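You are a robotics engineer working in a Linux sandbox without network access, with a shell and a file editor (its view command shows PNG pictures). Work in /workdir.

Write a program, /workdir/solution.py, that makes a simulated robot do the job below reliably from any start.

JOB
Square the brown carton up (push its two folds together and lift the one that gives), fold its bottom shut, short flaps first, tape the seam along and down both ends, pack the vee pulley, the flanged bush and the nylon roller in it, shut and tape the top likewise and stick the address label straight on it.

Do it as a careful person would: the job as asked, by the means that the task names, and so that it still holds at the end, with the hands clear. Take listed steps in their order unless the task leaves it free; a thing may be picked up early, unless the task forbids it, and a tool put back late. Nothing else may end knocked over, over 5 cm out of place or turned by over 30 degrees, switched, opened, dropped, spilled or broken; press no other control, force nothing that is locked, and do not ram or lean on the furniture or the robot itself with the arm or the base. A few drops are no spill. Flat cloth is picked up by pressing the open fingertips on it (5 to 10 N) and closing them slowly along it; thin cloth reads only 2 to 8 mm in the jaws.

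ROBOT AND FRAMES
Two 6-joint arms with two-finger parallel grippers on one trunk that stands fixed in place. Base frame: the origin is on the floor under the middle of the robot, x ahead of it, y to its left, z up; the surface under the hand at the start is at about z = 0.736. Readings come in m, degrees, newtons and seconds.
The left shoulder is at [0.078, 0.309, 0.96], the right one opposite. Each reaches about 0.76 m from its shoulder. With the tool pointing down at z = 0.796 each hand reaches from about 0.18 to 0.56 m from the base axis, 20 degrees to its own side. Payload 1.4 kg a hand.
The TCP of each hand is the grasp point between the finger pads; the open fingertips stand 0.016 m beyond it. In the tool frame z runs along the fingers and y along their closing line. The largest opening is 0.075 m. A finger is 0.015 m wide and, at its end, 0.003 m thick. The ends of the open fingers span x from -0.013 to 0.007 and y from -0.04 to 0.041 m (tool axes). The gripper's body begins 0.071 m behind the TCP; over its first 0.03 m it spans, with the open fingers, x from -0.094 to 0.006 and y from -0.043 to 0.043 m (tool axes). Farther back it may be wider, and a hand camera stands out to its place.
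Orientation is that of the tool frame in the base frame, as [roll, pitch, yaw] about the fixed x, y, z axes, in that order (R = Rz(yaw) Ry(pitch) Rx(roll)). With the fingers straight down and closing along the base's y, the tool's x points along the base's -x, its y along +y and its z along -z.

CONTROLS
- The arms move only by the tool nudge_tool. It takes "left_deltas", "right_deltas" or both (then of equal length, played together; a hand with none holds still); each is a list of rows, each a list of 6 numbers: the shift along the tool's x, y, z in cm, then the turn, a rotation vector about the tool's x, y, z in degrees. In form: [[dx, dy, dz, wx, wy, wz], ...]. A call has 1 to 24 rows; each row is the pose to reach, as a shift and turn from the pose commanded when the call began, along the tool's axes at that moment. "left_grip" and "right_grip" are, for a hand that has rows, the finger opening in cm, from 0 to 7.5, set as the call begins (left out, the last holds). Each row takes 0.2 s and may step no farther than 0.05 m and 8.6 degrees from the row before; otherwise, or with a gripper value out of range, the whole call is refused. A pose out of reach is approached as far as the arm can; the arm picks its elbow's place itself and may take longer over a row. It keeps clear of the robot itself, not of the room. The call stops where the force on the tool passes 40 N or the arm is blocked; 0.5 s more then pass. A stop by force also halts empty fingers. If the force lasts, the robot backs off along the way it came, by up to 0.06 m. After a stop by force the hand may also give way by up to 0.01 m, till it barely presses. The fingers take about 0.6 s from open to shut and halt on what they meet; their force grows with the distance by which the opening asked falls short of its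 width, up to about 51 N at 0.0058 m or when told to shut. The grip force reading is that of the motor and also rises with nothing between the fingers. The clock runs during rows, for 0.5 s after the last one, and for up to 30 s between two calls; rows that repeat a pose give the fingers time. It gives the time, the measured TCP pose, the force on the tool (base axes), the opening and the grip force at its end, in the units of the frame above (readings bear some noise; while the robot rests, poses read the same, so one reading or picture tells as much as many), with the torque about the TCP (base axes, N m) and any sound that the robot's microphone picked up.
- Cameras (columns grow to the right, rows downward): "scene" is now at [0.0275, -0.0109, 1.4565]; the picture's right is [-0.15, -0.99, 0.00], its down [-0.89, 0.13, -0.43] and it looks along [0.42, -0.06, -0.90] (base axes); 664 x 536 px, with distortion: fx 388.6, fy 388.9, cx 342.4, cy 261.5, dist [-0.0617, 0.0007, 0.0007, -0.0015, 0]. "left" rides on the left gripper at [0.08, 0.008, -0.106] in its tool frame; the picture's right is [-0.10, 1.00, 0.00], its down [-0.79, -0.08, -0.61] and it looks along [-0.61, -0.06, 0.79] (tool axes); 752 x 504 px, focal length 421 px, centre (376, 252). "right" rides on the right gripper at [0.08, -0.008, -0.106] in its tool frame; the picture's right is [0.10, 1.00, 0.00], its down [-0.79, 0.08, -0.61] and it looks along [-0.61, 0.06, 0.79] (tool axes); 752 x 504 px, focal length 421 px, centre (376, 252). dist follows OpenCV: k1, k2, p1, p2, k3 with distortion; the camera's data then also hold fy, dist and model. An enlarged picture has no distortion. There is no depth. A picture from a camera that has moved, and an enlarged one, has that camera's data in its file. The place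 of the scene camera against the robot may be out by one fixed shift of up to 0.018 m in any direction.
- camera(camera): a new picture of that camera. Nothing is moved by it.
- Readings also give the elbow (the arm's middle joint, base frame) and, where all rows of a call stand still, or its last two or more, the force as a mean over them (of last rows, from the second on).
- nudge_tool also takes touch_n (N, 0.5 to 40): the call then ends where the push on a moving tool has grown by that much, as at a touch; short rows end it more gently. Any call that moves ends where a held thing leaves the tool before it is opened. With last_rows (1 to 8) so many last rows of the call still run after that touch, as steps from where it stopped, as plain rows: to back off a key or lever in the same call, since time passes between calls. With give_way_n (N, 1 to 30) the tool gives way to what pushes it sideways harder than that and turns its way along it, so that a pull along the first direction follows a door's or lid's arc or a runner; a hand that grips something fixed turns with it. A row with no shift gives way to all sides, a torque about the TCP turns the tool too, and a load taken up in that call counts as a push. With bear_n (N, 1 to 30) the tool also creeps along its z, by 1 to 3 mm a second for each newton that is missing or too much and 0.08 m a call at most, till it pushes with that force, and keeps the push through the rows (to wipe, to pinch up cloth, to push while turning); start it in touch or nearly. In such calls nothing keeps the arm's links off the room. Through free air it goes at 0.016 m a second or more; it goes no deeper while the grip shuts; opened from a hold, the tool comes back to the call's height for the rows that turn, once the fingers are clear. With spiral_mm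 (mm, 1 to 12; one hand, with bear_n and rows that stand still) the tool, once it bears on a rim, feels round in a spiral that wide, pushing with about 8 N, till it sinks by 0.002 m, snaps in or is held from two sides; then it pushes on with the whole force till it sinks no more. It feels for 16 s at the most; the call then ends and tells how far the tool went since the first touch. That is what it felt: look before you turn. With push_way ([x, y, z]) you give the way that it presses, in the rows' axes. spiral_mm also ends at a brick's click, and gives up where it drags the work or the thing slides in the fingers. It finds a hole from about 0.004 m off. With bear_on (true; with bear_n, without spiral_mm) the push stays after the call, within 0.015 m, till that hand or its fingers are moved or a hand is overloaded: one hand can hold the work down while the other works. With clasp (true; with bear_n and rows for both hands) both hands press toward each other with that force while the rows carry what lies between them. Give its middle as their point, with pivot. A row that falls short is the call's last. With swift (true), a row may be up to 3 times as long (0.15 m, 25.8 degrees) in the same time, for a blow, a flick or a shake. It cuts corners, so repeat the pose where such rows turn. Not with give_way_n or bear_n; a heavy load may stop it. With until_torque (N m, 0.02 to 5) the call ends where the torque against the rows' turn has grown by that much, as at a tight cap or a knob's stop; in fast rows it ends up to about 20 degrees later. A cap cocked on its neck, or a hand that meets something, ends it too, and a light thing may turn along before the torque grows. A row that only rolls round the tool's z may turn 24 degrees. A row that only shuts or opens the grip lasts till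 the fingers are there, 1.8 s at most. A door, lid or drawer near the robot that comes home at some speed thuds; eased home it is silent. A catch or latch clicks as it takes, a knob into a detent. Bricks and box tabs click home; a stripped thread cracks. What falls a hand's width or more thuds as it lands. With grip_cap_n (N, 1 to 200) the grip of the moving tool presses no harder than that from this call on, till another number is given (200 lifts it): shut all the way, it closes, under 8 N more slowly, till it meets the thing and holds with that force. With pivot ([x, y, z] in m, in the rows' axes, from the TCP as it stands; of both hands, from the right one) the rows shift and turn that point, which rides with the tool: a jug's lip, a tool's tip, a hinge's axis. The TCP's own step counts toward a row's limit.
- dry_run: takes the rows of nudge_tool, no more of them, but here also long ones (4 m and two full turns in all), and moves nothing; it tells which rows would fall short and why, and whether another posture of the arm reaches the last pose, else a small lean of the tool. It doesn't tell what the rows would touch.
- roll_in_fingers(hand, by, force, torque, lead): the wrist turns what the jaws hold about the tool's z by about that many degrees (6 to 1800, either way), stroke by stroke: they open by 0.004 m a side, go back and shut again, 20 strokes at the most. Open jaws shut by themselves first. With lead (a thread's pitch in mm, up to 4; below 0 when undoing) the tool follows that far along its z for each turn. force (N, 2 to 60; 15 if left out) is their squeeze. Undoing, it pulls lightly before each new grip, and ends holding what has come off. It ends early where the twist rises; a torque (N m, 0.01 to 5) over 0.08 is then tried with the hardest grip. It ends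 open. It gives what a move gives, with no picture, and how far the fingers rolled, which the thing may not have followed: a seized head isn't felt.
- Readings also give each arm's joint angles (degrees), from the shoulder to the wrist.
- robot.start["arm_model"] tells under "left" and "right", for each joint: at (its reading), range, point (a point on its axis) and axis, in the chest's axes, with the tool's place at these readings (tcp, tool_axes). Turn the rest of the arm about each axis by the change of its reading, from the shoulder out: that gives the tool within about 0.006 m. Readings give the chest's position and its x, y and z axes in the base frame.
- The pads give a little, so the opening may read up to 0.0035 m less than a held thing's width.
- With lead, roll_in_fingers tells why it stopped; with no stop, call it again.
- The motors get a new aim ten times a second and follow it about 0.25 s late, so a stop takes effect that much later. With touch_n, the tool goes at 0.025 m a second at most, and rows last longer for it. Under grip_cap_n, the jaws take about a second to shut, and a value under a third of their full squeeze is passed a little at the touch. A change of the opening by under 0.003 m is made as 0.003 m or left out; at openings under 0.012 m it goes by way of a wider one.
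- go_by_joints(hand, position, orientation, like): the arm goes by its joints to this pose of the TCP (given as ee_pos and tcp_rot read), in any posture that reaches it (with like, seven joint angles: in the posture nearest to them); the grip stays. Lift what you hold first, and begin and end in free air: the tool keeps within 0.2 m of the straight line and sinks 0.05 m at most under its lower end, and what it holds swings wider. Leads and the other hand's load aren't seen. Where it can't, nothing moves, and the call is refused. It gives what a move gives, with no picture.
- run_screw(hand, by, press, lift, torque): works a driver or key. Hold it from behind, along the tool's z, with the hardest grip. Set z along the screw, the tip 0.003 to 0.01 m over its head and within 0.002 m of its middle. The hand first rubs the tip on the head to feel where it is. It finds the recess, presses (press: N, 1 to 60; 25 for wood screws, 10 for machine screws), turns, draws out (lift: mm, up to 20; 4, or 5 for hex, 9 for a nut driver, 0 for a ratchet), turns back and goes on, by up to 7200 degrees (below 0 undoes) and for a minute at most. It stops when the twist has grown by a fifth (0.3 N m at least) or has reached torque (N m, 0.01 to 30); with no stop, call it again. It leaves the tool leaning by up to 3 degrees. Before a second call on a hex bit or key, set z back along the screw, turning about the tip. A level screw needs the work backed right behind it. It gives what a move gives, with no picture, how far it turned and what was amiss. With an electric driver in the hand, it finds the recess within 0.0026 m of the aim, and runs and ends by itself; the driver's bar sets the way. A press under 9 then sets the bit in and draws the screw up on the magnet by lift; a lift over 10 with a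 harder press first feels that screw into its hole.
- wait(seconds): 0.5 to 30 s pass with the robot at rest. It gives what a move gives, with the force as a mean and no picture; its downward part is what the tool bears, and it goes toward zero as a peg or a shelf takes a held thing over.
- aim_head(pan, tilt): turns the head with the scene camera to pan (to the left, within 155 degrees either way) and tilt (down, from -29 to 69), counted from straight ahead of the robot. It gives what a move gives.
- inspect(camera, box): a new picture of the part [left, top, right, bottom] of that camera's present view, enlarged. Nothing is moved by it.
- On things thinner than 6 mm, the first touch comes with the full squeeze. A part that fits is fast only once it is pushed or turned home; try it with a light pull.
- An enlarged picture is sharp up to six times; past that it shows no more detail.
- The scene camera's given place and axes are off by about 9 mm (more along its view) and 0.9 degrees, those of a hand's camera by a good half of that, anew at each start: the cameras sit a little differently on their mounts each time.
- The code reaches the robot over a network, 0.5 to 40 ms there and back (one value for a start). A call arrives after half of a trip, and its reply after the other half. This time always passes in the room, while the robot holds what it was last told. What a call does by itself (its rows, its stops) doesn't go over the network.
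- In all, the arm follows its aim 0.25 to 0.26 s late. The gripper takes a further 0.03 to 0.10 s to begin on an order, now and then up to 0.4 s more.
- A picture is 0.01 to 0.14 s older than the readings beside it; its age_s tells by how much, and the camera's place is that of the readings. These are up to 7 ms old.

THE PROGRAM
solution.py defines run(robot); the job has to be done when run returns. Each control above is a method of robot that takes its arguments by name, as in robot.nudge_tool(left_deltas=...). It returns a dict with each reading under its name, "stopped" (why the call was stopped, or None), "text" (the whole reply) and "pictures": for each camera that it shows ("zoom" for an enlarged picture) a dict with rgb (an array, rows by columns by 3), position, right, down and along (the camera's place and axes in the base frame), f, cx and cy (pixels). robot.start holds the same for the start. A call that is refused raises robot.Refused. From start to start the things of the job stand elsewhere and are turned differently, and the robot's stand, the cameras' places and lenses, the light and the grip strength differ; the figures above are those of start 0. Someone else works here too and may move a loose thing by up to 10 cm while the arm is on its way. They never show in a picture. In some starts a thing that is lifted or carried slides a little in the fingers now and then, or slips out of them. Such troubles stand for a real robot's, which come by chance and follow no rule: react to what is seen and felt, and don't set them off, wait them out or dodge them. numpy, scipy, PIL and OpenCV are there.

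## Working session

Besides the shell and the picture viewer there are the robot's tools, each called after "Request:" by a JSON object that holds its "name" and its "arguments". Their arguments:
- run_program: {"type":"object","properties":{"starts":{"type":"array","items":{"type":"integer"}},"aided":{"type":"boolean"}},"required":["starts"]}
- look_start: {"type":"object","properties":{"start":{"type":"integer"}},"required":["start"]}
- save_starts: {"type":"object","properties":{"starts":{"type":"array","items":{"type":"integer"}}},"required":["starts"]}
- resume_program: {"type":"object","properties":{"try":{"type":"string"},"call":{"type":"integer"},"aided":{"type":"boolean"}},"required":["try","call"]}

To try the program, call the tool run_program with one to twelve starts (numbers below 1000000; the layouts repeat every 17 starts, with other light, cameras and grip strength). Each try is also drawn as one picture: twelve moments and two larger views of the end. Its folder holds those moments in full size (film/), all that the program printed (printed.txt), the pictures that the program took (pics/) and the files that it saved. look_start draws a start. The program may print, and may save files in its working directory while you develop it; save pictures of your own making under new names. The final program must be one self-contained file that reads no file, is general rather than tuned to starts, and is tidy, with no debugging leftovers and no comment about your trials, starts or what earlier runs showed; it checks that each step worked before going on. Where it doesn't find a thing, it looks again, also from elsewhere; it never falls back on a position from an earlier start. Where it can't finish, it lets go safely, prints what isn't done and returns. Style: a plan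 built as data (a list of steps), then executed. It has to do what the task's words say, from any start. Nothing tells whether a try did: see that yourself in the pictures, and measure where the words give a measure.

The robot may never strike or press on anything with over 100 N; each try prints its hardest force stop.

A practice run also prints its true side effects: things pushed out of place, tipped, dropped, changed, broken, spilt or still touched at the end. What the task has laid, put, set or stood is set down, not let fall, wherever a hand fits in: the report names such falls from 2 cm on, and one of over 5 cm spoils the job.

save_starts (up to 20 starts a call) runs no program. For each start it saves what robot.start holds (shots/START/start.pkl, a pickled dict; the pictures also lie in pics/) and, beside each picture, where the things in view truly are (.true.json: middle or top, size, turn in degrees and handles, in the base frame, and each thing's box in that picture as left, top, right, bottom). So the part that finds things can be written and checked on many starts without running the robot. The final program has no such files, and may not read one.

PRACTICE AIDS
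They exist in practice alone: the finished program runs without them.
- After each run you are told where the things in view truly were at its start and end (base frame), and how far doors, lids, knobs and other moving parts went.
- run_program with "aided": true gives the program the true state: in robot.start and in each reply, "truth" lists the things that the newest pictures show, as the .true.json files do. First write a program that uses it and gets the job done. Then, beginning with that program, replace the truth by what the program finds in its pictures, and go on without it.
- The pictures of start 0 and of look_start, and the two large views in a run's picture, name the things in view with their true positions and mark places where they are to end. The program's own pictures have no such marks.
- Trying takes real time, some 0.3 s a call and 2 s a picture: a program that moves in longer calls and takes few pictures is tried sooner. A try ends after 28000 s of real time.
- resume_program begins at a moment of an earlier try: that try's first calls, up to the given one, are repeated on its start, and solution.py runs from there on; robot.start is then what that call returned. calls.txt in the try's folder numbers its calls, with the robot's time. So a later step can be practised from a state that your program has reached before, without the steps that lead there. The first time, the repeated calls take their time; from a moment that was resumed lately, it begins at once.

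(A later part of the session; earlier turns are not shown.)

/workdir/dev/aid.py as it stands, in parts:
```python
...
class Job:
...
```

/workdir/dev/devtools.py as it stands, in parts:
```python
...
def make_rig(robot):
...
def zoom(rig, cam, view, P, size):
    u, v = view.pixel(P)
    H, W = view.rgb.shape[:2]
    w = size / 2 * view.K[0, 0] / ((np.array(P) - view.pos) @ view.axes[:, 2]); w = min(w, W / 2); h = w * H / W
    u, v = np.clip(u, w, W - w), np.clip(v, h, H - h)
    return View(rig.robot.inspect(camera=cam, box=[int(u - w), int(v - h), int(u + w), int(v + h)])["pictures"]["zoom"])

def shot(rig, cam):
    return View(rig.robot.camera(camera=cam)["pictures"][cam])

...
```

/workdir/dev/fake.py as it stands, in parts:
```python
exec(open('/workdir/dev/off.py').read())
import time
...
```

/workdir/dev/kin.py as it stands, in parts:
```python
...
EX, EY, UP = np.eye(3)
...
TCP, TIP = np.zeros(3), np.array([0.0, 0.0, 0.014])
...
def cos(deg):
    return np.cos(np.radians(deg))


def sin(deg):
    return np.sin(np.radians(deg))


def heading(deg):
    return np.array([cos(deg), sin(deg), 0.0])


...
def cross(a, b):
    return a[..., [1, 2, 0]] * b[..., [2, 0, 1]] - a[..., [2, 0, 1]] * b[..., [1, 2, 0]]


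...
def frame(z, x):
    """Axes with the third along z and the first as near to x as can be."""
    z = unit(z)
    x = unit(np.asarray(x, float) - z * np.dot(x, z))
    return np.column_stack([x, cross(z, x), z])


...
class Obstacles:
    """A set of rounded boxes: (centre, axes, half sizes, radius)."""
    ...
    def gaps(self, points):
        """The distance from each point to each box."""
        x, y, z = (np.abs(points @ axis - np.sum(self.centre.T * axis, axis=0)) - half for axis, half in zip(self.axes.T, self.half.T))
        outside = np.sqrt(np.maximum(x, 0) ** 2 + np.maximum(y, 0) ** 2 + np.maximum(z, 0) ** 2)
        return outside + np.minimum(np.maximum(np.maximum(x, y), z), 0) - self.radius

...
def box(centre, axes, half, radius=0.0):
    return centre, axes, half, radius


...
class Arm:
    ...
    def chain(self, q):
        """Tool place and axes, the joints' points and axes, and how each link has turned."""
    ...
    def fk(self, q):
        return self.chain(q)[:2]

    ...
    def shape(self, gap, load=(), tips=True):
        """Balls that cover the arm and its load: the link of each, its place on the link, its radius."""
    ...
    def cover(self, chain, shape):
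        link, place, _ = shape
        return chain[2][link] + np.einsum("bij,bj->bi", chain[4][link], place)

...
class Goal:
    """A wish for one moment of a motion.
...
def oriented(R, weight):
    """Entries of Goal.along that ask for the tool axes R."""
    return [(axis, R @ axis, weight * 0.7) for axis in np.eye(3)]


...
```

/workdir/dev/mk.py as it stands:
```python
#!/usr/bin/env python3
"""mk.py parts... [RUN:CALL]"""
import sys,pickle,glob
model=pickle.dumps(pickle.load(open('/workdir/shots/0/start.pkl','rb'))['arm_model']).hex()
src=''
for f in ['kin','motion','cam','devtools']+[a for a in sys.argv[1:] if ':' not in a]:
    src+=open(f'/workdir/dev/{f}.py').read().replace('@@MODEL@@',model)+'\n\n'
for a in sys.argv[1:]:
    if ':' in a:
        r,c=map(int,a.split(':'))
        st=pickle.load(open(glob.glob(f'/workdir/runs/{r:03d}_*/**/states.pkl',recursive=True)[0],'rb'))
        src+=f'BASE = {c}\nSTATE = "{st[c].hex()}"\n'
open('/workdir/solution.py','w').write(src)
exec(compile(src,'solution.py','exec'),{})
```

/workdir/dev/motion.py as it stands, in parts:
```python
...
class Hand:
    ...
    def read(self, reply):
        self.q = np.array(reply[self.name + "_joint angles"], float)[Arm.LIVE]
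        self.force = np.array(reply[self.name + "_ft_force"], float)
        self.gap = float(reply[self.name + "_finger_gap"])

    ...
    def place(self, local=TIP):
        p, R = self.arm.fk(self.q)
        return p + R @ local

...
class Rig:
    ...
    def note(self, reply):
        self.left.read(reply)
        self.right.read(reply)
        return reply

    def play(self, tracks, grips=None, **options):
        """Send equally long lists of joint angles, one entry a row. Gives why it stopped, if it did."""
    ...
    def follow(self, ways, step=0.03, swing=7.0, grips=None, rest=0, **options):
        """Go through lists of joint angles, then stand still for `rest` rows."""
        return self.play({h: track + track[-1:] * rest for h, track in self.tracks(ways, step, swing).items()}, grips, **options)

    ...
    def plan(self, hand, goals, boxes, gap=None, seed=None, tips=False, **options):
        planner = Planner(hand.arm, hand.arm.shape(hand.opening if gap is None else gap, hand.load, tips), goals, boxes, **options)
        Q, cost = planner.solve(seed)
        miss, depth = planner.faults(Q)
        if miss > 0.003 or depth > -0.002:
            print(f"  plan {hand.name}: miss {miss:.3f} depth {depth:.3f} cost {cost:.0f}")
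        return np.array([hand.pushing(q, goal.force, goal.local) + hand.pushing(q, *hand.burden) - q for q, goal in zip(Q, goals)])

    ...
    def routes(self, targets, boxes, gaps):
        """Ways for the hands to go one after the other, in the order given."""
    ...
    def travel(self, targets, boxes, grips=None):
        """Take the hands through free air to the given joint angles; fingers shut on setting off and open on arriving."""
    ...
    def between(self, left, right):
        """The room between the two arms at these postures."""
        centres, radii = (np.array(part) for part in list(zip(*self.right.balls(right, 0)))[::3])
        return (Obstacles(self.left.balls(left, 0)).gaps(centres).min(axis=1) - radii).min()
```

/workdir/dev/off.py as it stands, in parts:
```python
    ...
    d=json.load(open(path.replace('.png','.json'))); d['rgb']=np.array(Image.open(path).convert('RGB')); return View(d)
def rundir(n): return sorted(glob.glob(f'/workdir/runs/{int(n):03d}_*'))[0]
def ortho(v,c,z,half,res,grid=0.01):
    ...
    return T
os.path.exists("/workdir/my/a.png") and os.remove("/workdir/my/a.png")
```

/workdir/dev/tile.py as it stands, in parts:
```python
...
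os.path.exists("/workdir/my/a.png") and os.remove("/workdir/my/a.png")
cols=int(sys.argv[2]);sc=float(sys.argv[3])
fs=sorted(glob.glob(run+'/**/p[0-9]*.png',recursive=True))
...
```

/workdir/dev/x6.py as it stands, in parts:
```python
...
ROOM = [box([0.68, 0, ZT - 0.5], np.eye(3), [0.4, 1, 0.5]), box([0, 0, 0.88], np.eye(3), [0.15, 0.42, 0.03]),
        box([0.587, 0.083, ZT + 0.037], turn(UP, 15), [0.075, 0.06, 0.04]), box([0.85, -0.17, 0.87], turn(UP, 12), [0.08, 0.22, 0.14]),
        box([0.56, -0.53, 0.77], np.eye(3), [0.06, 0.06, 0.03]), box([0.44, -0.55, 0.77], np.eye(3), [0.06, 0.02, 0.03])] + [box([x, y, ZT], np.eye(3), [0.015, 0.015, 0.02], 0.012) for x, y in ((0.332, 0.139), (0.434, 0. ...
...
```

Request:
{"name": "run_program", "arguments": {"starts": [6], "aided": true}}

```text
start 6: the program ran to its end; ended at 14 s after 16 calls; force stops 0; side effects: pk label is still touched; picture: runs/048_start6/film.png
truly, at the start (base frame, m): brown carton middle [0.444, -0.187, 0.744], turned -96.0 degrees; vee pulley middle [0.332, 0.139, 0.756], turned -128.0 degrees; brown carton inside top [0.403, -0.182, 0.82], turned -96.0 degrees; flanged bush middle [0.434, 0.184, 0.757], turned 146.0 degrees; nylon roller middle [0.451, 0.069, 0.758], turned -34.0 degrees; address label middle [0.555, 0.074, 0.817], turned -75.0 degrees; top nut middle [0.378, 0.557, 0.749], turned 94.0 degrees; brown carton left bottom flap middle [0.366, -0.148, 0.75], turned to 0.0 degrees (shut 90.0, open 0.0); brown carton front bottom flap middle [0.359, -0.178, 0.744], turned to 0.0 degrees (shut 90.0, open 0.0); die spring middle [0.485, 0.524, 0.767], turned -86.0 degrees; brown carton left wall middle [0.448, -0.157, 0.75], turned to 2.0 degrees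 (shut 90.0, open 0.0); brown carton back bottom flap middle [0.343, -0.327, 0.753], turned to 0.0 degrees (shut 90.0, open 0.0); brown carton back wall middle [0.429, -0.336, 0.753], turned to 178.0 degrees (shut 90.0, open 0.0); strip guide middle [0.343, 0.71, 0.747], turned -80.0 degrees; backing plate middle [0.468, 0.643, 0.752], turned -89.0 degrees; brown carton left top flap middle [0.53, -0.165, 0.75], turned to 0.0 degrees (shut 90.0, open 0.0)
truly, at the end (base frame, m): brown carton middle [0.444, -0.187, 0.744], turned -96.0 degrees; vee pulley middle [0.332, 0.139, 0.756], turned -128.0 degrees; brown carton inside top [0.403, -0.182, 0.82], turned -96.0 degrees; nylon roller middle [0.451, 0.069, 0.758], turned -34.0 degrees; address label middle [0.504, 0.059, 0.901], turned -74.0 degrees; label feeder middle [0.587, 0.083, 0.779], turned -75.0 degrees; brown carton left wall middle [0.448, -0.157, 0.75], turned to 2.0 degrees (shut 90.0, open 0.0); brown carton left bottom flap middle [0.366, -0.148, 0.75], turned to 0.0 degrees (shut 90.0, open 0.0); brown carton left top flap middle [0.53, -0.165, 0.75], turned to 0.0 degrees (shut 90.0, open 0.0); brown carton back bottom flap middle [0.343, -0.327, 0.753], turned to 0.0 degrees (shut 90.0, open 0.0); brown carton front bottom flap middle [0.359, -0.178, 0.744], turned to 0.0 degrees (shut 90.0, open 0.0); brown carton back wall middle [0.429, -0.336, 0.753], turned to 178.0 degrees (shut 90.0, open 0.0); brown carton front top flap middle [0.53, -0.196, 0.744], turned to 0.0 degrees (shut 90.0, open 0.0); brown carton back top flap middle [0.515, -0.345, 0.753], turned to 0.0 degrees (shut 90.0, open 0.0); red tape gun middle [0.6, -0.523, 0.771], turned 4.0 degrees; leaflet middle [0.832, -0.122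, 0.875], turned -76.0 degrees
truly, parts that move: brown carton left bottom flap turns from 90 (shut) to 0 (open) degrees: 0 at the start, 0 to 0 on the way, 0 at the end; brown carton front bottom flap turns from 90 (shut) to 0 (open) degrees: 0 at the start, 0 to 0 on the way, 0 at the end; brown carton left wall turns from 90 (shut) to 0 (open) degrees: 2 at the start, 2 to 2 on the way, 2 at the end; brown carton back bottom flap turns from 90 (shut) to 0 (open) degrees: 0 at the start, 0 to 0 on the way, 0 at the end; brown carton back wall turns from 90 (shut) to 0 (open) degrees: 178 at the start, 178 to 178 on the way, 178 at the end; brown carton left top flap turns from 90 (shut) to 0 (open) degrees: 0 at the start, 0 to 0 on the way, 0 at the end; brown carton back top flap turns from 90 (shut) to 0 (open) degrees: 0 at the start, 0 to 0 on the way, 0 at the end; brown carton front top flap turns from 90 (shut) to 0 (open) degrees: 0 at the start, 0 to 0 on the way, 0 at the end
1 [[ 53.  50. 111. -35. 153. -58.]
 [ 47.  56. 104. -41. 148. -64.]
 [ 48.  52. 107. -38. 149. -63.]
 [ 50.  45. 109. -32. 151. -61.]
 [ 53.  34. 110. -19. 153. -58.]]
-1 [[ 47.  44. 134. -61. 148. 113.]
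 [ 40.  49. 126. -58. 142. 111.]
 [ 42.  45. 128. -57. 144. 111.]
 [ 44.  37. 132. -51. 146. 113.]
 [ 47.  23. 134. -40. 148. 113.]]
3 before 0.0301 [-0.5  1.3  0.8] (array([-0.0003,  0.0117,  0.0993]), {'centre': [0.555, 0.074, 0.817], 'size': [0.062, 0.1, 0.0], 'yaw': -75.0, 'tilt': 0, 'foot_top_z': [0.816, 0.818]})
6 at 0.0301 [-2.2  0.8  1.7] (array([-0.0024,  0.0118,  0.0477]), {'centre': [0.555, 0.074, 0.817], 'size': [0.062, 0.1, 0.0], 'yaw': -75.0, 'tilt': 0, 'foot_top_z': [0.816, 0.818]})
9 pinched 0.0 [-1.1  0.4  2.1] (array([-0.0012,  0.009 ,  0.0475]), {'centre': [0.555, 0.074, 0.821], 'size': [0.062, 0.1, 0.0], 'yaw': -74.0, 'tilt': 2, 'foot_top_z': [0.817, 0.826]})
11 up 0.0 [ 2.2 -1.8 -2.2] (array([0.0003, 0.0062, 0.0507]), {'centre': [0.546, 0.074, 0.826], 'size': [0.062, 0.1, 0.0], 'yaw': -74.0, 'tilt': 9, 'foot_top_z': [0.817, 0.835]})
13 free 0.0 [ 2.2 -2.4 -1.2] (array([-0.0015, -0.0077,  0.0504]), {'centre': [0.505, 0.06, 0.901], 'size': [0.062, 0.1, 0.0], 'yaw': -74.0, 'tilt': 25, 'foot_top_z': [0.881, 0.922]})
```

```bash
cd /workdir; python3 dev/tile.py last 4 0.55
```

```text
/workdir/runs/048_start6 10 (1652, 882)
```

View /workdir/my/a.png

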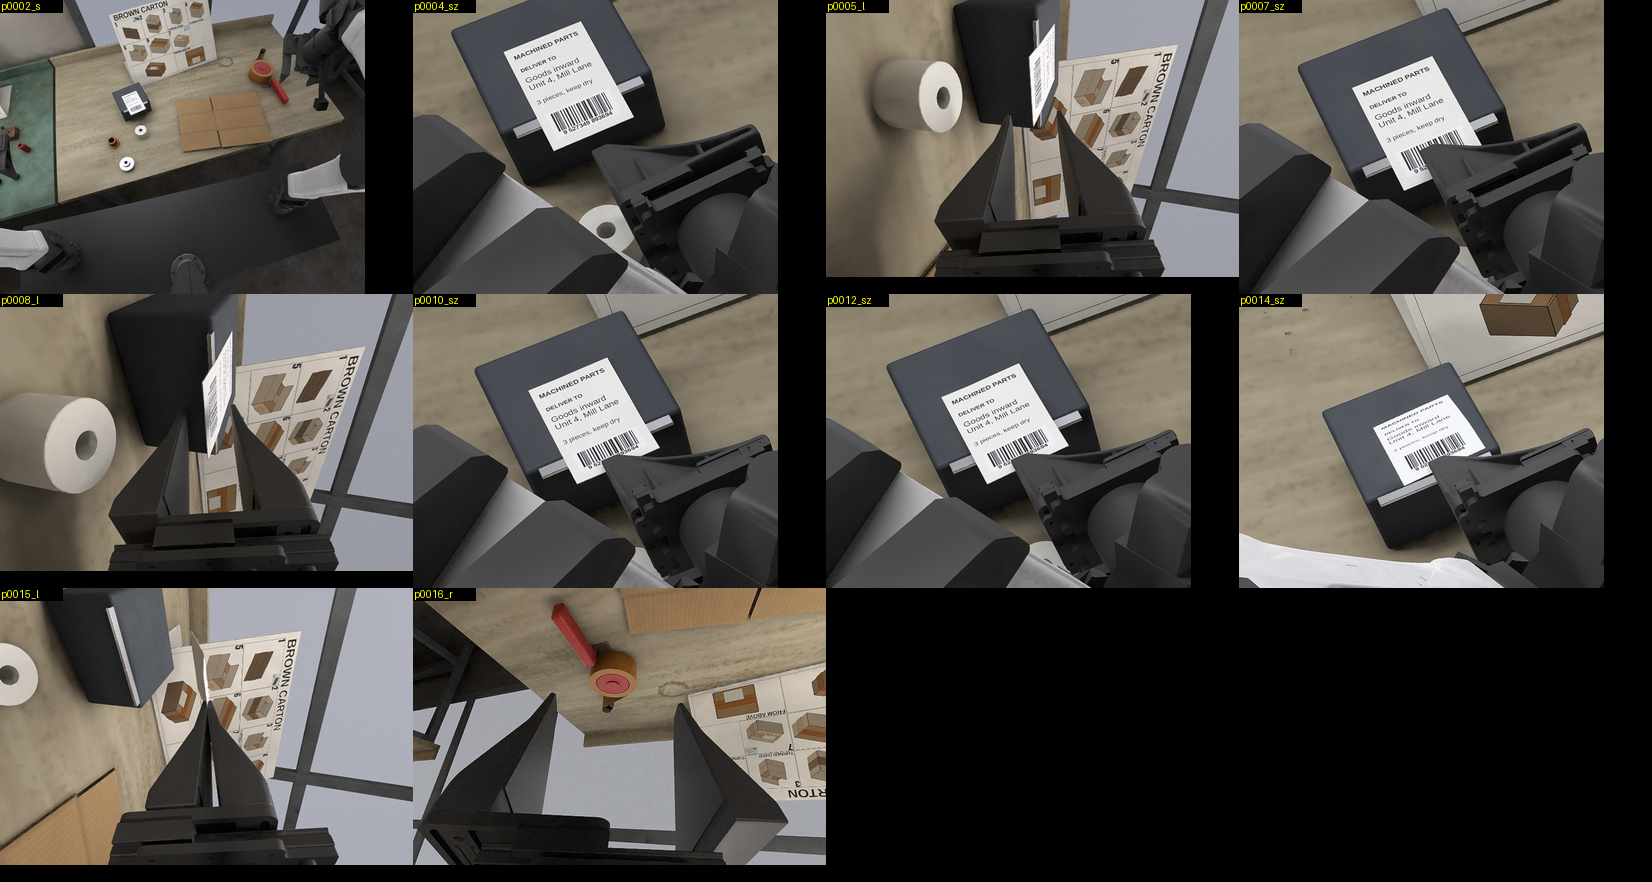

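```bash
cd /workdir; cat > dev/e34.py <<'E'
def main(robot):
    job = Job(robot, "top"); rig = job.rig; L, R = rig.left, rig.right
    job.room = ROOM
    sv = shot(rig, "scene")
    c = np.array([0.46, -0.17, 0.752]); a = heading(-40); w = cross(UP, a)
    def st(tag, cam=None):
        t = robot.fresh.get("address label"); p, T = L.arm.fk(L.q)
        print(robot.n, tag, L.place().round(3), L.force, R.force, t and {k: v for k, v in t.items() if k not in ("box", "name", "size")})
        if cam == "s": zoom(rig, "scene", sv, c, 0.25)
        elif cam: shot(rig, cam)
    def tool(a, tilt): return frame(a * cos(tilt) - UP * sin(tilt), cross(UP, a))
    G = lambda p, tilt: Goal(p, oriented(tool(a, tilt), 1), local=TCP)
    e = c - 0.05 * a
    Q = rig.plan(L, [G(e + 0.09 * UP, 30), G(e + 0.06 * UP + 0.02 * a, 30), G(e + 0.035 * UP + 0.008 * a, 30), G(e + 0.012 * UP + 0.002 * a, 30), G(e + 0.018 * UP + 0.002 * a, 30), G(e + 0.018 * UP - 0.03 * a, 30), G(e + 0.06 * UP - 0.06 * a, 30)], job.room, gap=0.0); print(Q.round())
    rig.travel({L: Q[0]}, job.room); st("above", "left")
    rig.follow({L: Q[1:2]}, step=0.008); st("touch", "left")
    rig.follow({L: Q[2:3]}, step=0.008); st("half", "left")
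    rig.follow({L: Q[3:4]}, step=0.008); st("down", "left"); st("", "s")
    T = frame(w * sin(20) - UP * cos(20), -w)
    P = lambda s, h, f=0: Goal(c + s * a + h * UP, oriented(T, 0.4), force=-f * UP)
    QR = rig.plan(R, [P(0.025, 0.05), P(0.025, 0.002), P(0.025, 0.002, 4)], job.room, gap=0)
    rig.travel({R: QR[0]}, job.room, grips={R: 0})
    rig.follow({R: QR[1:]}, step=0.012); st("pressed", "right")
    rig.follow({L: Q[4:5]}, grips={L: 0.013}, rest=2); st("open", "left")
    rig.follow({L: Q[5:6]}, step=0.006); st("back", "left")
    rig.follow({L: Q[6:]}, step=0.015); st("away", "left")
    QR = rig.plan(R, [P(0.0, 0.002, 3), P(-0.025, 0.002, 3), P(-0.05, 0.002, 3), P(-0.05, 0.05)], job.room, gap=0, seed=R.q)
    rig.follow({R: QR}, step=0.01); st("rubbed", "right"); st("", "left"); st("", "s")
E
python3 dev/mk.py model x6 aid flaps gun pack e34 48:13; python3 dev/dry.py 48:13 | tail -3
```

```text
34  [ 0.385 -0.107  0.805] [ 2.2 -2.4 -1.2] [0.6 0.4 1.1] {'centre': [0.505, 0.06, 0.901], 'yaw': -74.0, 'tilt': 25, 'foot_top_z': [0.881, 0.922]}
35  [ 0.385 -0.107  0.805] [ 2.2 -2.4 -1.2] [0.6 0.4 1.1] {'centre': [0.505, 0.06, 0.901], 'yaw': -74.0, 'tilt': 25, 'foot_top_z': [0.881, 0.922]}
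sim s 18.4 cpu 1.4038641452789307
```

Request:
{"name": "resume_program", "arguments": {"try": "048_start6", "call": 13, "aided": true}}

```text
start 6: the program ran to its end; ended at 34 s after 23 calls; force stops 0; side effects: none; picture: runs/049_start6/film.png
truly, at the start (base frame, m): brown carton middle [0.444, -0.187, 0.744], turned -96.0 degrees; vee pulley middle [0.332, 0.139, 0.756], turned -128.0 degrees; brown carton inside top [0.403, -0.182, 0.82], turned -96.0 degrees; flanged bush middle [0.434, 0.184, 0.757], turned 146.0 degrees; nylon roller middle [0.451, 0.069, 0.758], turned -34.0 degrees; address label middle [0.555, 0.074, 0.817], turned -75.0 degrees; top nut middle [0.378, 0.557, 0.749], turned 94.0 degrees; brown carton left bottom flap middle [0.366, -0.148, 0.75], turned to 0.0 degrees (shut 90.0, open 0.0); brown carton front bottom flap middle [0.359, -0.178, 0.744], turned to 0.0 degrees (shut 90.0, open 0.0); die spring middle [0.485, 0.524, 0.767], turned -86.0 degrees; brown carton left wall middle [0.448, -0.157, 0.75], turned to 2.0 degrees (shut 90.0, open 0.0); brown carton back bottom flap middle [0.343, -0.327, 0.753], turned to 0.0 degrees (shut 90.0, open 0.0); brown carton back wall middle [0.429, -0.336, 0.753], turned to 178.0 degrees (shut 90.0, open 0.0); strip guide middle [0.343, 0.71, 0.747], turned -80.0 degrees; backing plate middle [0.468, 0.643, 0.752], turned -89.0 degrees; brown carton left top flap middle [0.53, -0.165, 0.75], turned to 0.0 degrees (shut 90.0, open 0.0)
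truly, at the end (base frame, m): brown carton middle [0.427, -0.172, 0.744], turned -93.0 degrees; brown carton inside top [0.385, -0.17, 0.82], turned -93.0 degrees; flanged bush middle [0.434, 0.184, 0.757], turned 146.0 degrees; nylon roller middle [0.451, 0.069, 0.758], turned -34.0 degrees; address label middle [0.437, -0.16, 0.753], turned -126.0 degrees; brown carton left wall middle [0.429, -0.142, 0.75], turned to 2.0 degrees (shut 90.0, open 0.0); brown carton left bottom flap middle [0.346, -0.137, 0.75], turned to 0.0 degrees (shut 90.0, open 0.0); brown carton front bottom flap middle [0.341, -0.167, 0.744], turned to 0.0 degrees (shut 90.0, open 0.0); brown carton left top flap middle [0.511, -0.146, 0.75], turned to 0.0 degrees (shut 90.0, open 0.0); brown carton front top flap middle [0.513, -0.177, 0.744], turned to 0.0 degrees (shut 90.0, open 0.0); brown carton back wall middle [0.419, -0.322, 0.753], turned to 178.0 degrees (shut 90.0, open 0.0); brown carton back bottom flap middle [0.332, -0.317, 0.753], turned to 0.0 degrees (shut 90.0, open 0.0); brown carton back top flap middle [0.505, -0.326, 0.753], turned to 0.0 degrees (shut 90.0, open 0.0); label feeder middle [0.587, 0.083, 0.779], turned -75.0 degrees; leaflet middle [0.832, -0.122, 0.875], turned -76.0 degrees; red tape gun middle [0.6, -0.523, 0.771], turned 4.0 degrees
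truly, parts that move: brown carton left bottom flap turns from 90 (shut) to 0 (open) degrees: 0 at the start, 0 to 0 on the way, 0 at the end; brown carton front bottom flap turns from 90 (shut) to 0 (open) degrees: 0 at the start, 0 to 0 on the way, 0 at the end; brown carton left wall turns from 90 (shut) to 0 (open) degrees: 2 at the start, 2 to 2 on the way, 2 at the end; brown carton back bottom flap turns from 90 (shut) to 0 (open) degrees: 0 at the start, 0 to 0 on the way, 0 at the end; brown carton back wall turns from 90 (shut) to 0 (open) degrees: 178 at the start, 178 to 178 on the way, 178 at the end; brown carton left top flap turns from 90 (shut) to 0 (open) degrees: 0 at the start, 0 to 0 on the way, 0 at the end; brown carton back top flap turns from 90 (shut) to 0 (open) degrees: 0 at the start, 0 to 0 on the way, 0 at the end; brown carton front top flap turns from 90 (shut) to 0 (open) degrees: 0 at the start, 0 to 0 on the way, 0 at the end
[[ 60.  44. 106. -29. 107. -80.]
 [ 59.  52. 100. -31. 106. -80.]
 [ 59.  55. 103. -36. 107. -80.]
 [ 59.  58. 103. -40. 107. -80.]
 [ 59.  57. 104. -39. 107. -80.]
 [ 61.  54. 113. -45. 108. -79.]
 [ 63.  42. 122. -43. 109. -78.]]
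15 above [ 0.431 -0.142  0.834] [-1.7  3.5  2.5] [1.3 0.2 1.2] {'centre': [0.448, -0.164, 0.811], 'yaw': -129.0, 'tilt': 39, 'foot_top_z': [0.781, 0.842]}
17 touch [ 0.442 -0.157  0.804] [-1.9  2.6  0.8] [ 0.7 -0.2  0.9] {'centre': [0.458, -0.183, 0.782], 'yaw': -129.0, 'tilt': 37, 'foot_top_z': [0.753, 0.812]}
19 half [ 0.435 -0.151  0.782] [ 0.1 -0.6  1. ] [1.7 0.  0.5] {'centre': [0.458, -0.178, 0.771], 'yaw': -129.0, 'tilt': 20, 'foot_top_z': [0.753, 0.789]}
21 down [ 0.432 -0.148  0.761] [0.7 0.4 0.8] [ 0.8 -0.3  0.6] {'centre': [0.457, -0.175, 0.76], 'yaw': -129.0, 'tilt': 2, 'foot_top_z': [0.751, 0.769]}
22  [ 0.432 -0.148  0.761] [0.7 0.4 0.8] [ 0.8 -0.3  0.6] {'centre': [0.457, -0.175, 0.76], 'yaw': -129.0, 'tilt': 2, 'foot_top_z': [0.751, 0.769]}
25 pressed [ 0.432 -0.147  0.761] [ 0.6 -1.8 -0.8] [ 1.1 -0.4  6.8] {'centre': [0.456, -0.175, 0.76], 'yaw': -129.0, 'tilt': 2, 'foot_top_z': [0.751, 0.769]}
27 open [ 0.432 -0.146  0.76 ] [ 0.9 -0.3 -1.7] [ 0.5 -0.3  6.4] {'centre': [0.455, -0.174, 0.756], 'yaw': -129.0, 'tilt': 2, 'foot_top_z': [0.751, 0.761]}
29 back [ 0.407 -0.123  0.757] [ 1.4 -1.3 -1.2] [ 0.2 -1.2  7.2] {'centre': [0.455, -0.174, 0.753], 'yaw': -129.0, 'tilt': 2, 'foot_top_z': [0.751, 0.755]}
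31 away [ 0.385 -0.107  0.801] [ 1.4 -2.1 -2.8] [ 0.5 -0.6  8.2] {'centre': [0.455, -0.174, 0.753], 'yaw': -129.0, 'tilt': 2, 'foot_top_z': [0.751, 0.755]}
33 rubbed [ 0.385 -0.107  0.801] [ 0.4 -0.6 -1.8] [-1.8  0.2 -1.3] {'centre': [0.437, -0.16, 0.753], 'yaw': -126.0, 'tilt': 2, 'foot_top_z': [0.751, 0.755]}
34  [ 0.385 -0.107  0.801] [ 0.4 -0.6 -1.8] [-1.8  0.2 -1.3] {'centre': [0.437, -0.16, 0.753], 'yaw': -126.0, 'tilt': 2, 'foot_top_z': [0.751, 0.755]}
35  [ 0.385 -0.107  0.801] [ 0.4 -0.6 -1.8] [-1.8  0.2 -1.3] {'centre': [0.437, -0.16, 0.753], 'yaw': -126.0, 'tilt': 2, 'foot_top_z': [0.751, 0.755]}
```

```bash
cd /workdir; python3 dev/tile.py last 4 0.55 15-99
```

```text
/workdir/runs/049_start6 12 (1652, 882)
```

View /workdir/my/a.png

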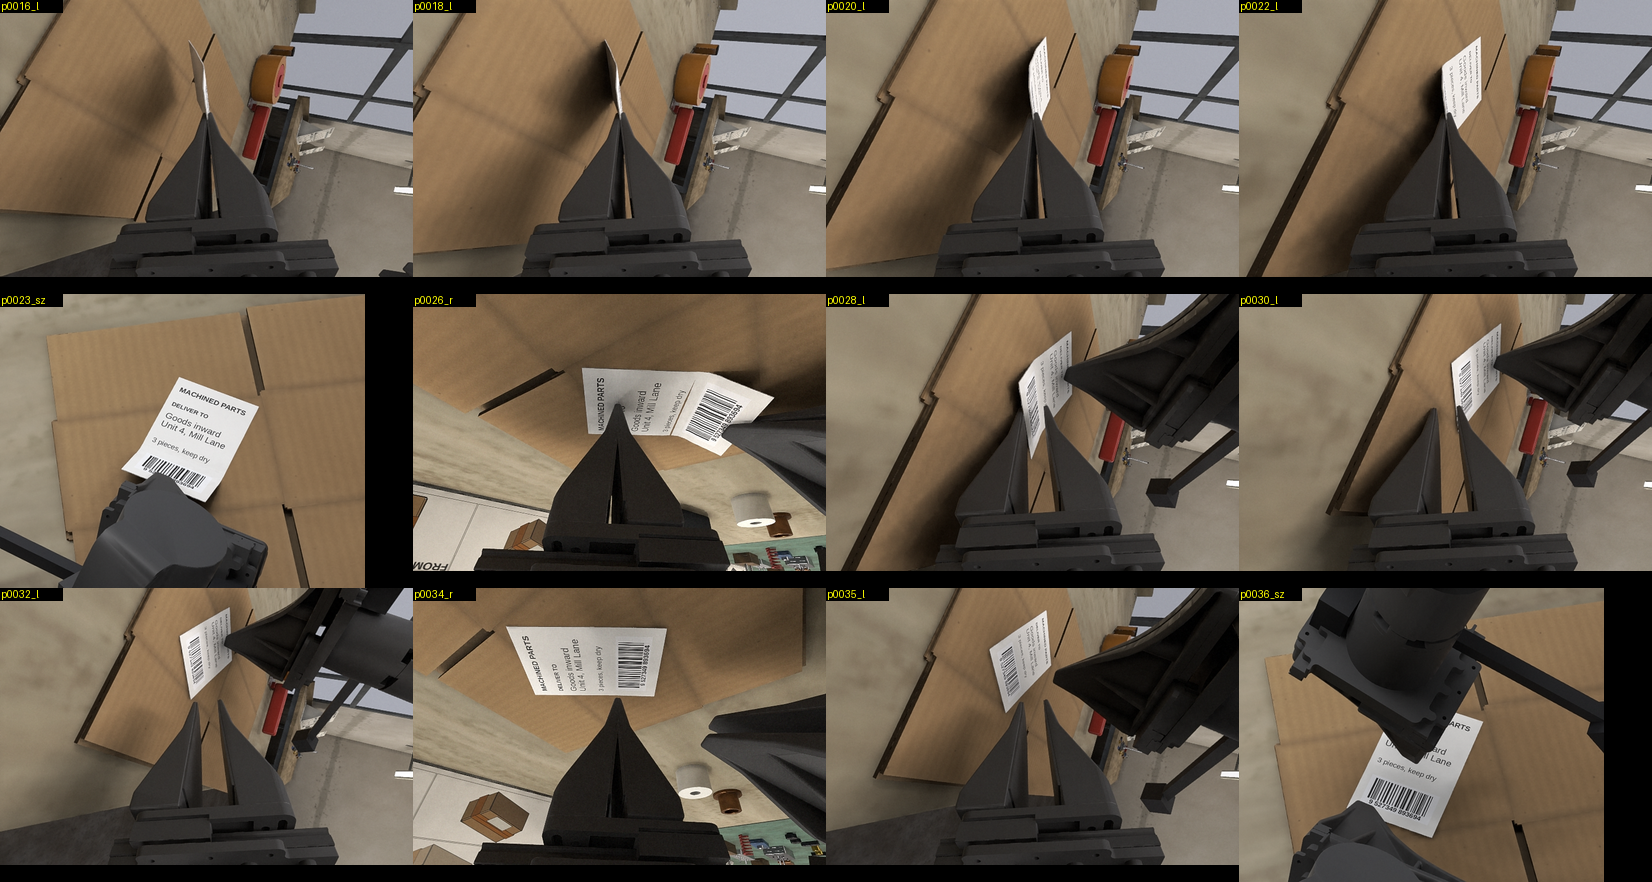

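```bash
cd /workdir
cat > dev/e35.py <<'E'
def main(robot):
    rig = make_rig(robot); L, R = rig.left, rig.right
    room = [box([0.68, 0, 0.34], np.eye(3), [0.5, 1, 0.5]), ROOM[1], box([0.85, -0.17, 0.87], np.eye(3), [0.22, 0.3, 0.16])]
    rig.travel({L: np.array([-25., -10, 100, 60, 90, 0]), R: np.array([-50., -10, 100, 60, 90, 0])}, room)
    rig.note(robot.aim_head(pan=-15, tilt=55))
    sv = shot(rig, "scene"); H, W = sv.rgb.shape[:2]
    for p in ((0.45, 0.1), (0.45, -0.2), (0.5, -0.5)): zoom(rig, "scene", sv, np.r_[p, 0.74], 0.65)
    rnd = np.random.default_rng(1)
    def pick(h):
        while True:
            q = np.array([rnd.uniform(-10, 65), rnd.uniform(0, 70), rnd.uniform(40, 140), rnd.uniform(-60, 82), rnd.uniform(40, 140), rnd.uniform(-110, 110)])
            p, T = h.arm.fk(q); sh = h.arm.shape(0.075)
            if not (0.87 < p[2] < 1.03) or (Obstacles(room).gaps(h.arm.cover(h.arm.chain(q), sh)) - sh[2][:, None]).min() < 0.03: continue
            d = T @ [-0.3, 0, 0.95]; c = p + T @ [0.08, 0, -0.106]
            if d[2] > -0.55: continue
            x = c + d * (0.74 - c[2]) / d[2]
            if 0.38 < x[0] < 0.65 and -0.6 < x[1] < 0.22: return q
    for i in range(18):
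        while True:
            a, b = pick(L), pick(R)
            if rig.between(a, b) > 0.12 and rig.routes({L: a, R: b}, room, {}): break
        rig.travel({L: a, R: b}, room); rig.note(robot.wait(seconds=0.5))
        shot(rig, "left"); shot(rig, "right")
    rig.play({L: [L.aim], R: [R.aim]}, {L: 0, R: 0}); shot(rig, "left"); shot(rig, "right")
E
python3 dev/mk.py model x6 e35
```

```text
(no output)
```

Request:
{"name": "run_program", "arguments": {"starts": [6,9,12], "aided": true}}

```text
start 6: the program ran to its end; ended at 103 s after 84 calls; force stops 0; side effects: none; picture: runs/050_start6/film.png
truly, at the start (base frame, m): brown carton middle [0.444, -0.187, 0.744], turned -96.0 degrees; vee pulley middle [0.332, 0.139, 0.756], turned -128.0 degrees; brown carton inside top [0.403, -0.182, 0.82], turned -96.0 degrees; flanged bush middle [0.434, 0.184, 0.757], turned 146.0 degrees; nylon roller middle [0.451, 0.069, 0.758], turned -34.0 degrees; address label middle [0.555, 0.074, 0.817], turned -75.0 degrees; top nut middle [0.378, 0.557, 0.749], turned 94.0 degrees; brown carton left bottom flap middle [0.366, -0.148, 0.75], turned to 0.0 degrees (shut 90.0, open 0.0); brown carton front bottom flap middle [0.359, -0.178, 0.744], turned to 0.0 degrees (shut 90.0, open 0.0); die spring middle [0.485, 0.524, 0.767], turned -86.0 degrees; brown carton left wall middle [0.448, -0.157, 0.75], turned to 2.0 degrees (shut 90.0, open 0.0); brown carton back bottom flap middle [0.343, -0.327, 0.753], turned to 0.0 degrees (shut 90.0, open 0.0); brown carton back wall middle [0.429, -0.336, 0.753], turned to 178.0 degrees (shut 90.0, open 0.0); strip guide middle [0.343, 0.71, 0.747], turned -80.0 degrees; backing plate middle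 [0.468, 0.643, 0.752], turned -89.0 degrees; brown carton left top flap middle [0.53, -0.165, 0.75], turned to 0.0 degrees (shut 90.0, open 0.0)
truly, at the end (base frame, m): brown carton middle [0.444, -0.187, 0.744], turned -96.0 degrees; vee pulley middle [0.332, 0.139, 0.756], turned -128.0 degrees; brown carton inside top [0.403, -0.182, 0.82], turned -96.0 degrees; flanged bush middle [0.434, 0.184, 0.757], turned 146.0 degrees; nylon roller middle [0.451, 0.069, 0.758], turned -34.0 degrees; address label middle [0.555, 0.074, 0.817], turned -75.0 degrees; brown carton left wall middle [0.448, -0.157, 0.75], turned to 2.0 degrees (shut 90.0, open 0.0); brown carton front top flap middle [0.53, -0.196, 0.744], turned to 0.0 degrees (shut 90.0, open 0.0); brown carton left top flap middle [0.53, -0.165, 0.75], turned to 0.0 degrees (shut 90.0, open 0.0); brown carton back wall middle [0.429, -0.336, 0.753], turned to 178.0 degrees (shut 90.0, open 0.0); brown carton back top flap middle [0.515, -0.345, 0.753], turned to 0.0 degrees (shut 90.0, open 0.0); brown carton front bottom flap middle [0.359, -0.178, 0.744], turned to 0.0 degrees (shut 90.0, open 0.0); brown carton left bottom flap middle [0.366, -0.148, 0.75], turned to 0.0 degrees (shut 90.0, open 0.0); brown carton back bottom flap middle [0.343, -0.327, 0.753], turned to 0.0 degrees (shut 90.0, open 0.0); label feeder middle [0.587, 0.083, 0.779], turned -75.0 degrees; red tape gun middle [0.6, -0.523, 0.771], turned 4.0 degrees
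truly, parts that move: brown carton left bottom flap turns from 90 (shut) to 0 (open) degrees: 0 at the start, 0 to 0 on the way, 0 at the end; brown carton front bottom flap turns from 90 (shut) to 0 (open) degrees: 0 at the start, 0 to 0 on the way, 0 at the end; brown carton left wall turns from 90 (shut) to 0 (open) degrees: 2 at the start, 2 to 2 on the way, 2 at the end; brown carton back bottom flap turns from 90 (shut) to 0 (open) degrees: 0 at the start, 0 to 0 on the way, 0 at the end; brown carton back wall turns from 90 (shut) to 0 (open) degrees: 178 at the start, 178 to 178 on the way, 178 at the end; brown carton left top flap turns from 90 (shut) to 0 (open) degrees: 0 at the start, 0 to 0 on the way, 0 at the end; brown carton back top flap turns from 90 (shut) to 0 (open) degrees: 0 at the start, 0 to 0 on the way, 0 at the end; brown carton front top flap turns from 90 (shut) to 0 (open) degrees: 0 at the start, 0 to 0 on the way, 0 at the end

start 9: the program ran to its end; ended at 103 s after 84 calls; force stops 0; side effects: none; picture: runs/050_start9/film.png
truly, at the start (base frame, m): brown carton middle [0.456, -0.157, 0.741], turned -87.0 degrees; vee pulley middle [0.459, 0.02, 0.753], turned -88.0 degrees; brown carton inside top [0.414, -0.159, 0.818], turned -87.0 degrees; flanged bush middle [0.425, 0.202, 0.754], turned 24.0 degrees; nylon roller middle [0.511, 0.093, 0.755], turned -66.0 degrees; address label middle [0.669, 0.163, 0.815], turned -121.0 degrees; brown carton left bottom flap middle [0.372, -0.131, 0.748], turned to 0.0 degrees (shut 90.0, open 0.0); brown carton front bottom flap middle [0.369, -0.162, 0.741], turned to 0.0 degrees (shut 90.0, open 0.0); top nut middle [0.504, 0.527, 0.746], turned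 89.0 degrees; brown carton back bottom flap middle [0.378, -0.311, 0.75], turned to 0.0 degrees (shut 90.0, open 0.0); brown carton left wall middle [0.454, -0.127, 0.748], turned to 2.0 degrees (shut 90.0, open 0.0); brown carton back wall middle [0.464, -0.306, 0.75], turned to 178.0 degrees (shut 90.0, open 0.0); strip guide middle [0.483, 0.683, 0.745], turned -85.0 degrees; brown carton left top flap middle [0.536, -0.122, 0.748], turned to 0.0 degrees (shut 90.0, open 0.0); die spring middle [0.608, 0.484, 0.764], turned -91.0 degrees; brown carton front top flap middle [0.542, -0.152, 0.741], turned to 0.0 degrees (shut 90.0, open 0.0)
truly, at the end (base frame, m): brown carton middle [0.456, -0.157, 0.741], turned -87.0 degrees; vee pulley middle [0.459, 0.02, 0.753], turned -88.0 degrees; brown carton inside top [0.414, -0.159, 0.818], turned -87.0 degrees; flanged bush middle [0.425, 0.202, 0.754], turned 24.0 degrees; nylon roller middle [0.511, 0.093, 0.755], turned -66.0 degrees; address label middle [0.669, 0.163, 0.815], turned -121.0 degrees; brown carton back wall middle [0.464, -0.306, 0.75], turned to 178.0 degrees (shut 90.0, open 0.0); brown carton back top flap middle [0.551, -0.301, 0.75], turned to 0.0 degrees (shut 90.0, open 0.0); brown carton left wall middle [0.454, -0.127, 0.748], turned to 2.0 degrees (shut 90.0, open 0.0); brown carton front top flap middle [0.542, -0.152, 0.741], turned to 0.0 degrees (shut 90.0, open 0.0); brown carton back bottom flap middle [0.378, -0.311, 0.75], turned to 0.0 degrees (shut 90.0, open 0.0); brown carton left top flap middle [0.536, -0.122, 0.748], turned to 0.0 degrees (shut 90.0, open 0.0); brown carton front bottom flap middle [0.369, -0.162, 0.741], turned to 0.0 degrees (shut 90.0, open 0.0);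 brown carton left bottom flap middle [0.372, -0.131, 0.748], turned to 0.0 degrees (shut 90.0, open 0.0); red tape gun middle [0.585, -0.505, 0.768], turned 30.0 degrees; label feeder middle [0.697, 0.146, 0.777], turned -121.0 degrees
truly, parts that move: brown carton left bottom flap turns from 90 (shut) to 0 (open) degrees: 0 at the start, 0 to 0 on the way, 0 at the end; brown carton front bottom flap turns from 90 (shut) to 0 (open) degrees: 0 at the start, 0 to 0 on the way, 0 at the end; brown carton back bottom flap turns from 90 (shut) to 0 (open) degrees: 0 at the start, 0 to 0 on the way, 0 at the end; brown carton left wall turns from 90 (shut) to 0 (open) degrees: 2 at the start, 2 to 2 on the way, 2 at the end; brown carton back wall turns from 90 (shut) to 0 (open) degrees: 178 at the start, 178 to 178 on the way, 178 at the end; brown carton left top flap turns from 90 (shut) to 0 (open) degrees: 0 at the start, 0 to 0 on the way, 0 at the end; brown carton front top flap turns from 90 (shut) to 0 (open) degrees: 0 at the start, 0 to 0 on the way, 0 at the end; brown carton back top flap turns from 90 (shut) to 0 (open) degrees: 0 at the start, 0 to 0 on the way, 0 at the end

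start 12: the program ran to its end; ended at 105 s after 84 calls; force stops 0; side effects: none; picture: runs/050_start12/film.png
truly, at the start (base frame, m): brown carton middle [0.52, -0.141, 0.752], turned -87.0 degrees; vee pulley middle [0.545, 0.205, 0.764], turned -44.0 degrees; brown carton inside top [0.478, -0.143, 0.828], turned -87.0 degrees; flanged bush middle [0.379, 0.166, 0.765], turned -139.0 degrees; nylon roller middle [0.642, 0.016, 0.766], turned 109.0 degrees; address label middle [0.635, 0.12, 0.825], turned -87.0 degrees; brown carton front bottom flap middle [0.433, -0.145, 0.752], turned to 0.0 degrees (shut 90.0, open 0.0); brown carton left bottom flap middle [0.436, -0.115, 0.758], turned to 0.0 degrees (shut 90.0, open 0.0); brown carton back bottom flap middle [0.441, -0.295, 0.761], turned to 0.0 degrees (shut 90.0, open 0.0); top nut middle [0.441, 0.531, 0.757], turned 93.0 degrees; brown carton left wall middle [0.518, -0.111, 0.758], turned to 2.0 degrees (shut 90.0, open 0.0); brown carton back wall middle [0.527, -0.29, 0.761], turned to 178.0 degrees (shut 90.0, open 0.0); strip guide middle [0.408, 0.685, 0.755], turned -81.0 degrees; die spring middle [0.548, 0.496, 0.775], turned -87.0 degrees; brown carton left top flap middle [0.6, -0.107, 0.758], turned to 0.0 degrees (shut 90.0, open 0.0); brown carton front top flap middle [0.606, -0.136, 0.752], turned to 0.0 degrees (shut 90.0, open 0.0)
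truly, at the end (base frame, m): brown carton middle [0.52, -0.141, 0.752], turned -87.0 degrees; vee pulley middle [0.545, 0.205, 0.764], turned -44.0 degrees; brown carton inside top [0.478, -0.143, 0.828], turned -87.0 degrees; flanged bush middle [0.379, 0.166, 0.765], turned -139.0 degrees; nylon roller middle [0.642, 0.016, 0.766], turned 109.0 degrees; address label middle [0.635, 0.12, 0.825], turned -87.0 degrees; brown carton back bottom flap middle [0.441, -0.295, 0.761], turned to 0.0 degrees (shut 90.0, open 0.0); brown carton back wall middle [0.527, -0.29, 0.761], turned to 178.0 degrees (shut 90.0, open 0.0); brown carton front bottom flap middle [0.433, -0.145, 0.752], turned to 0.0 degrees (shut 90.0, open 0.0); brown carton left bottom flap middle [0.436, -0.115, 0.758], turned to 0.0 degrees (shut 90.0, open 0.0); brown carton left wall middle [0.518, -0.111, 0.758], turned to 2.0 degrees (shut 90.0, open 0.0); brown carton back top flap middle [0.613, -0.286, 0.761], turned to 0.0 degrees (shut 90.0, open 0.0); brown carton front top flap middle [0.606, -0.136, 0.752], turned to 0.0 degrees (shut 90.0, open 0.0); brown carton left top flap middle [0.6, -0.107, 0.758], turned to 0.0 degrees (shut 90.0, open 0.0); label feeder middle [0.668, 0.122, 0.787], turned -87.0 degrees; red tape gun middle [0.574, -0.55, 0.779], turned 13.0 degrees
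truly, parts that move: brown carton front bottom flap turns from 90 (shut) to 0 (open) degrees: 0 at the start, 0 to 0 on the way, 0 at the end; brown carton left bottom flap turns from 90 (shut) to 0 (open) degrees: 0 at the start, 0 to 0 on the way, 0 at the end; brown carton back bottom flap turns from 90 (shut) to 0 (open) degrees: 0 at the start, 0 to 0 on the way, 0 at the end; brown carton left wall turns from 90 (shut) to 0 (open) degrees: 2 at the start, 2 to 2 on the way, 2 at the end; brown carton back wall turns from 90 (shut) to 0 (open) degrees: 178 at the start, 178 to 178 on the way, 178 at the end; brown carton left top flap turns from 90 (shut) to 0 (open) degrees: 0 at the start, 0 to 0 on the way, 0 at the end; brown carton front top flap turns from 90 (shut) to 0 (open) degrees: 0 at the start, 0 to 0 on the way, 0 at the end; brown carton back top flap turns from 90 (shut) to 0 (open) degrees: 0 at the start, 0 to 0 on the way, 0 at the end
```

```bash
cd /workdir; python3 dev/tile.py 51 5 0.5 1-35
```

```text
Traceback (most recent call last):
  File "/workdir/dev/tile.py", line 5, in <module>
    run=sorted(glob.glob(f'/workdir/runs/{int(sys.argv[1]):03d}_*'))[0] if sys.argv[1]!='last' else sorted(glob.glob('/workdir/runs/*'),key=lambda s:int(os.path.basename(s).split('_')[0]))[-1]
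        ~~~~~~~~~~~~~~~~~~~~~~~~~~~~~~~~~~~~~~~~~~~~~~~~~~~~~~~~~~~~^^^
IndexError: list index out of range
```

View /workdir/my/a.png

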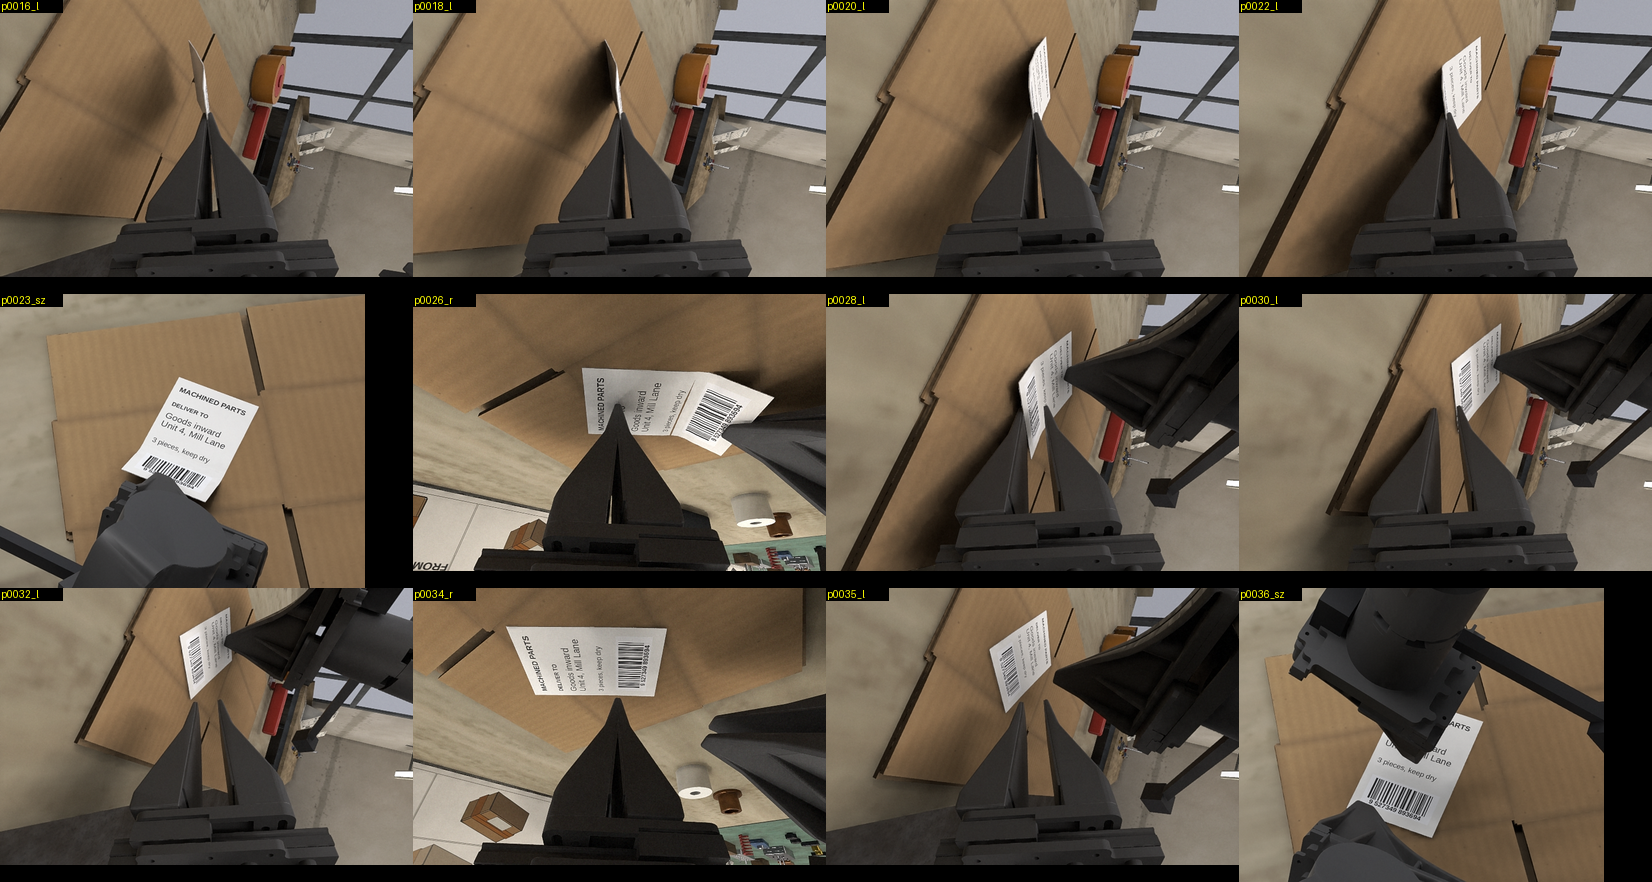

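```bash
cd /workdir; python3 - <<'E'
s=open('dev/tile.py').read()
a=s.index('run=sorted'); b=s.index('cols=int')
s=s[:a]+'''os.path.exists("/workdir/my/a.png") and os.remove("/workdir/my/a.png")
n,_,st=sys.argv[1].partition('_')
n=max(int(x.split('_')[0]) for x in os.listdir('/workdir/runs')) if n=='last' else int(n)
run=sorted(glob.glob(f'/workdir/runs/{n:03d}_start{st or "*"}'))[0]
'''+s[b:]
open('dev/tile.py','w').write(s)
s=open('dev/off.py').read()
s=s.replace("def rundir(n): return sorted(glob.glob(f'/workdir/runs/{int(n):03d}_*'))[0]","def rundir(n,s='*'): return sorted(glob.glob(f'/workdir/runs/{int(n):03d}_start{s}'))[0]")
open('dev/off.py','w').write(s)
E
python3 dev/tile.py 50_9 5 0.45 1-30
```

```text
/workdir/runs/050_start9 14 (1690, 723)
```

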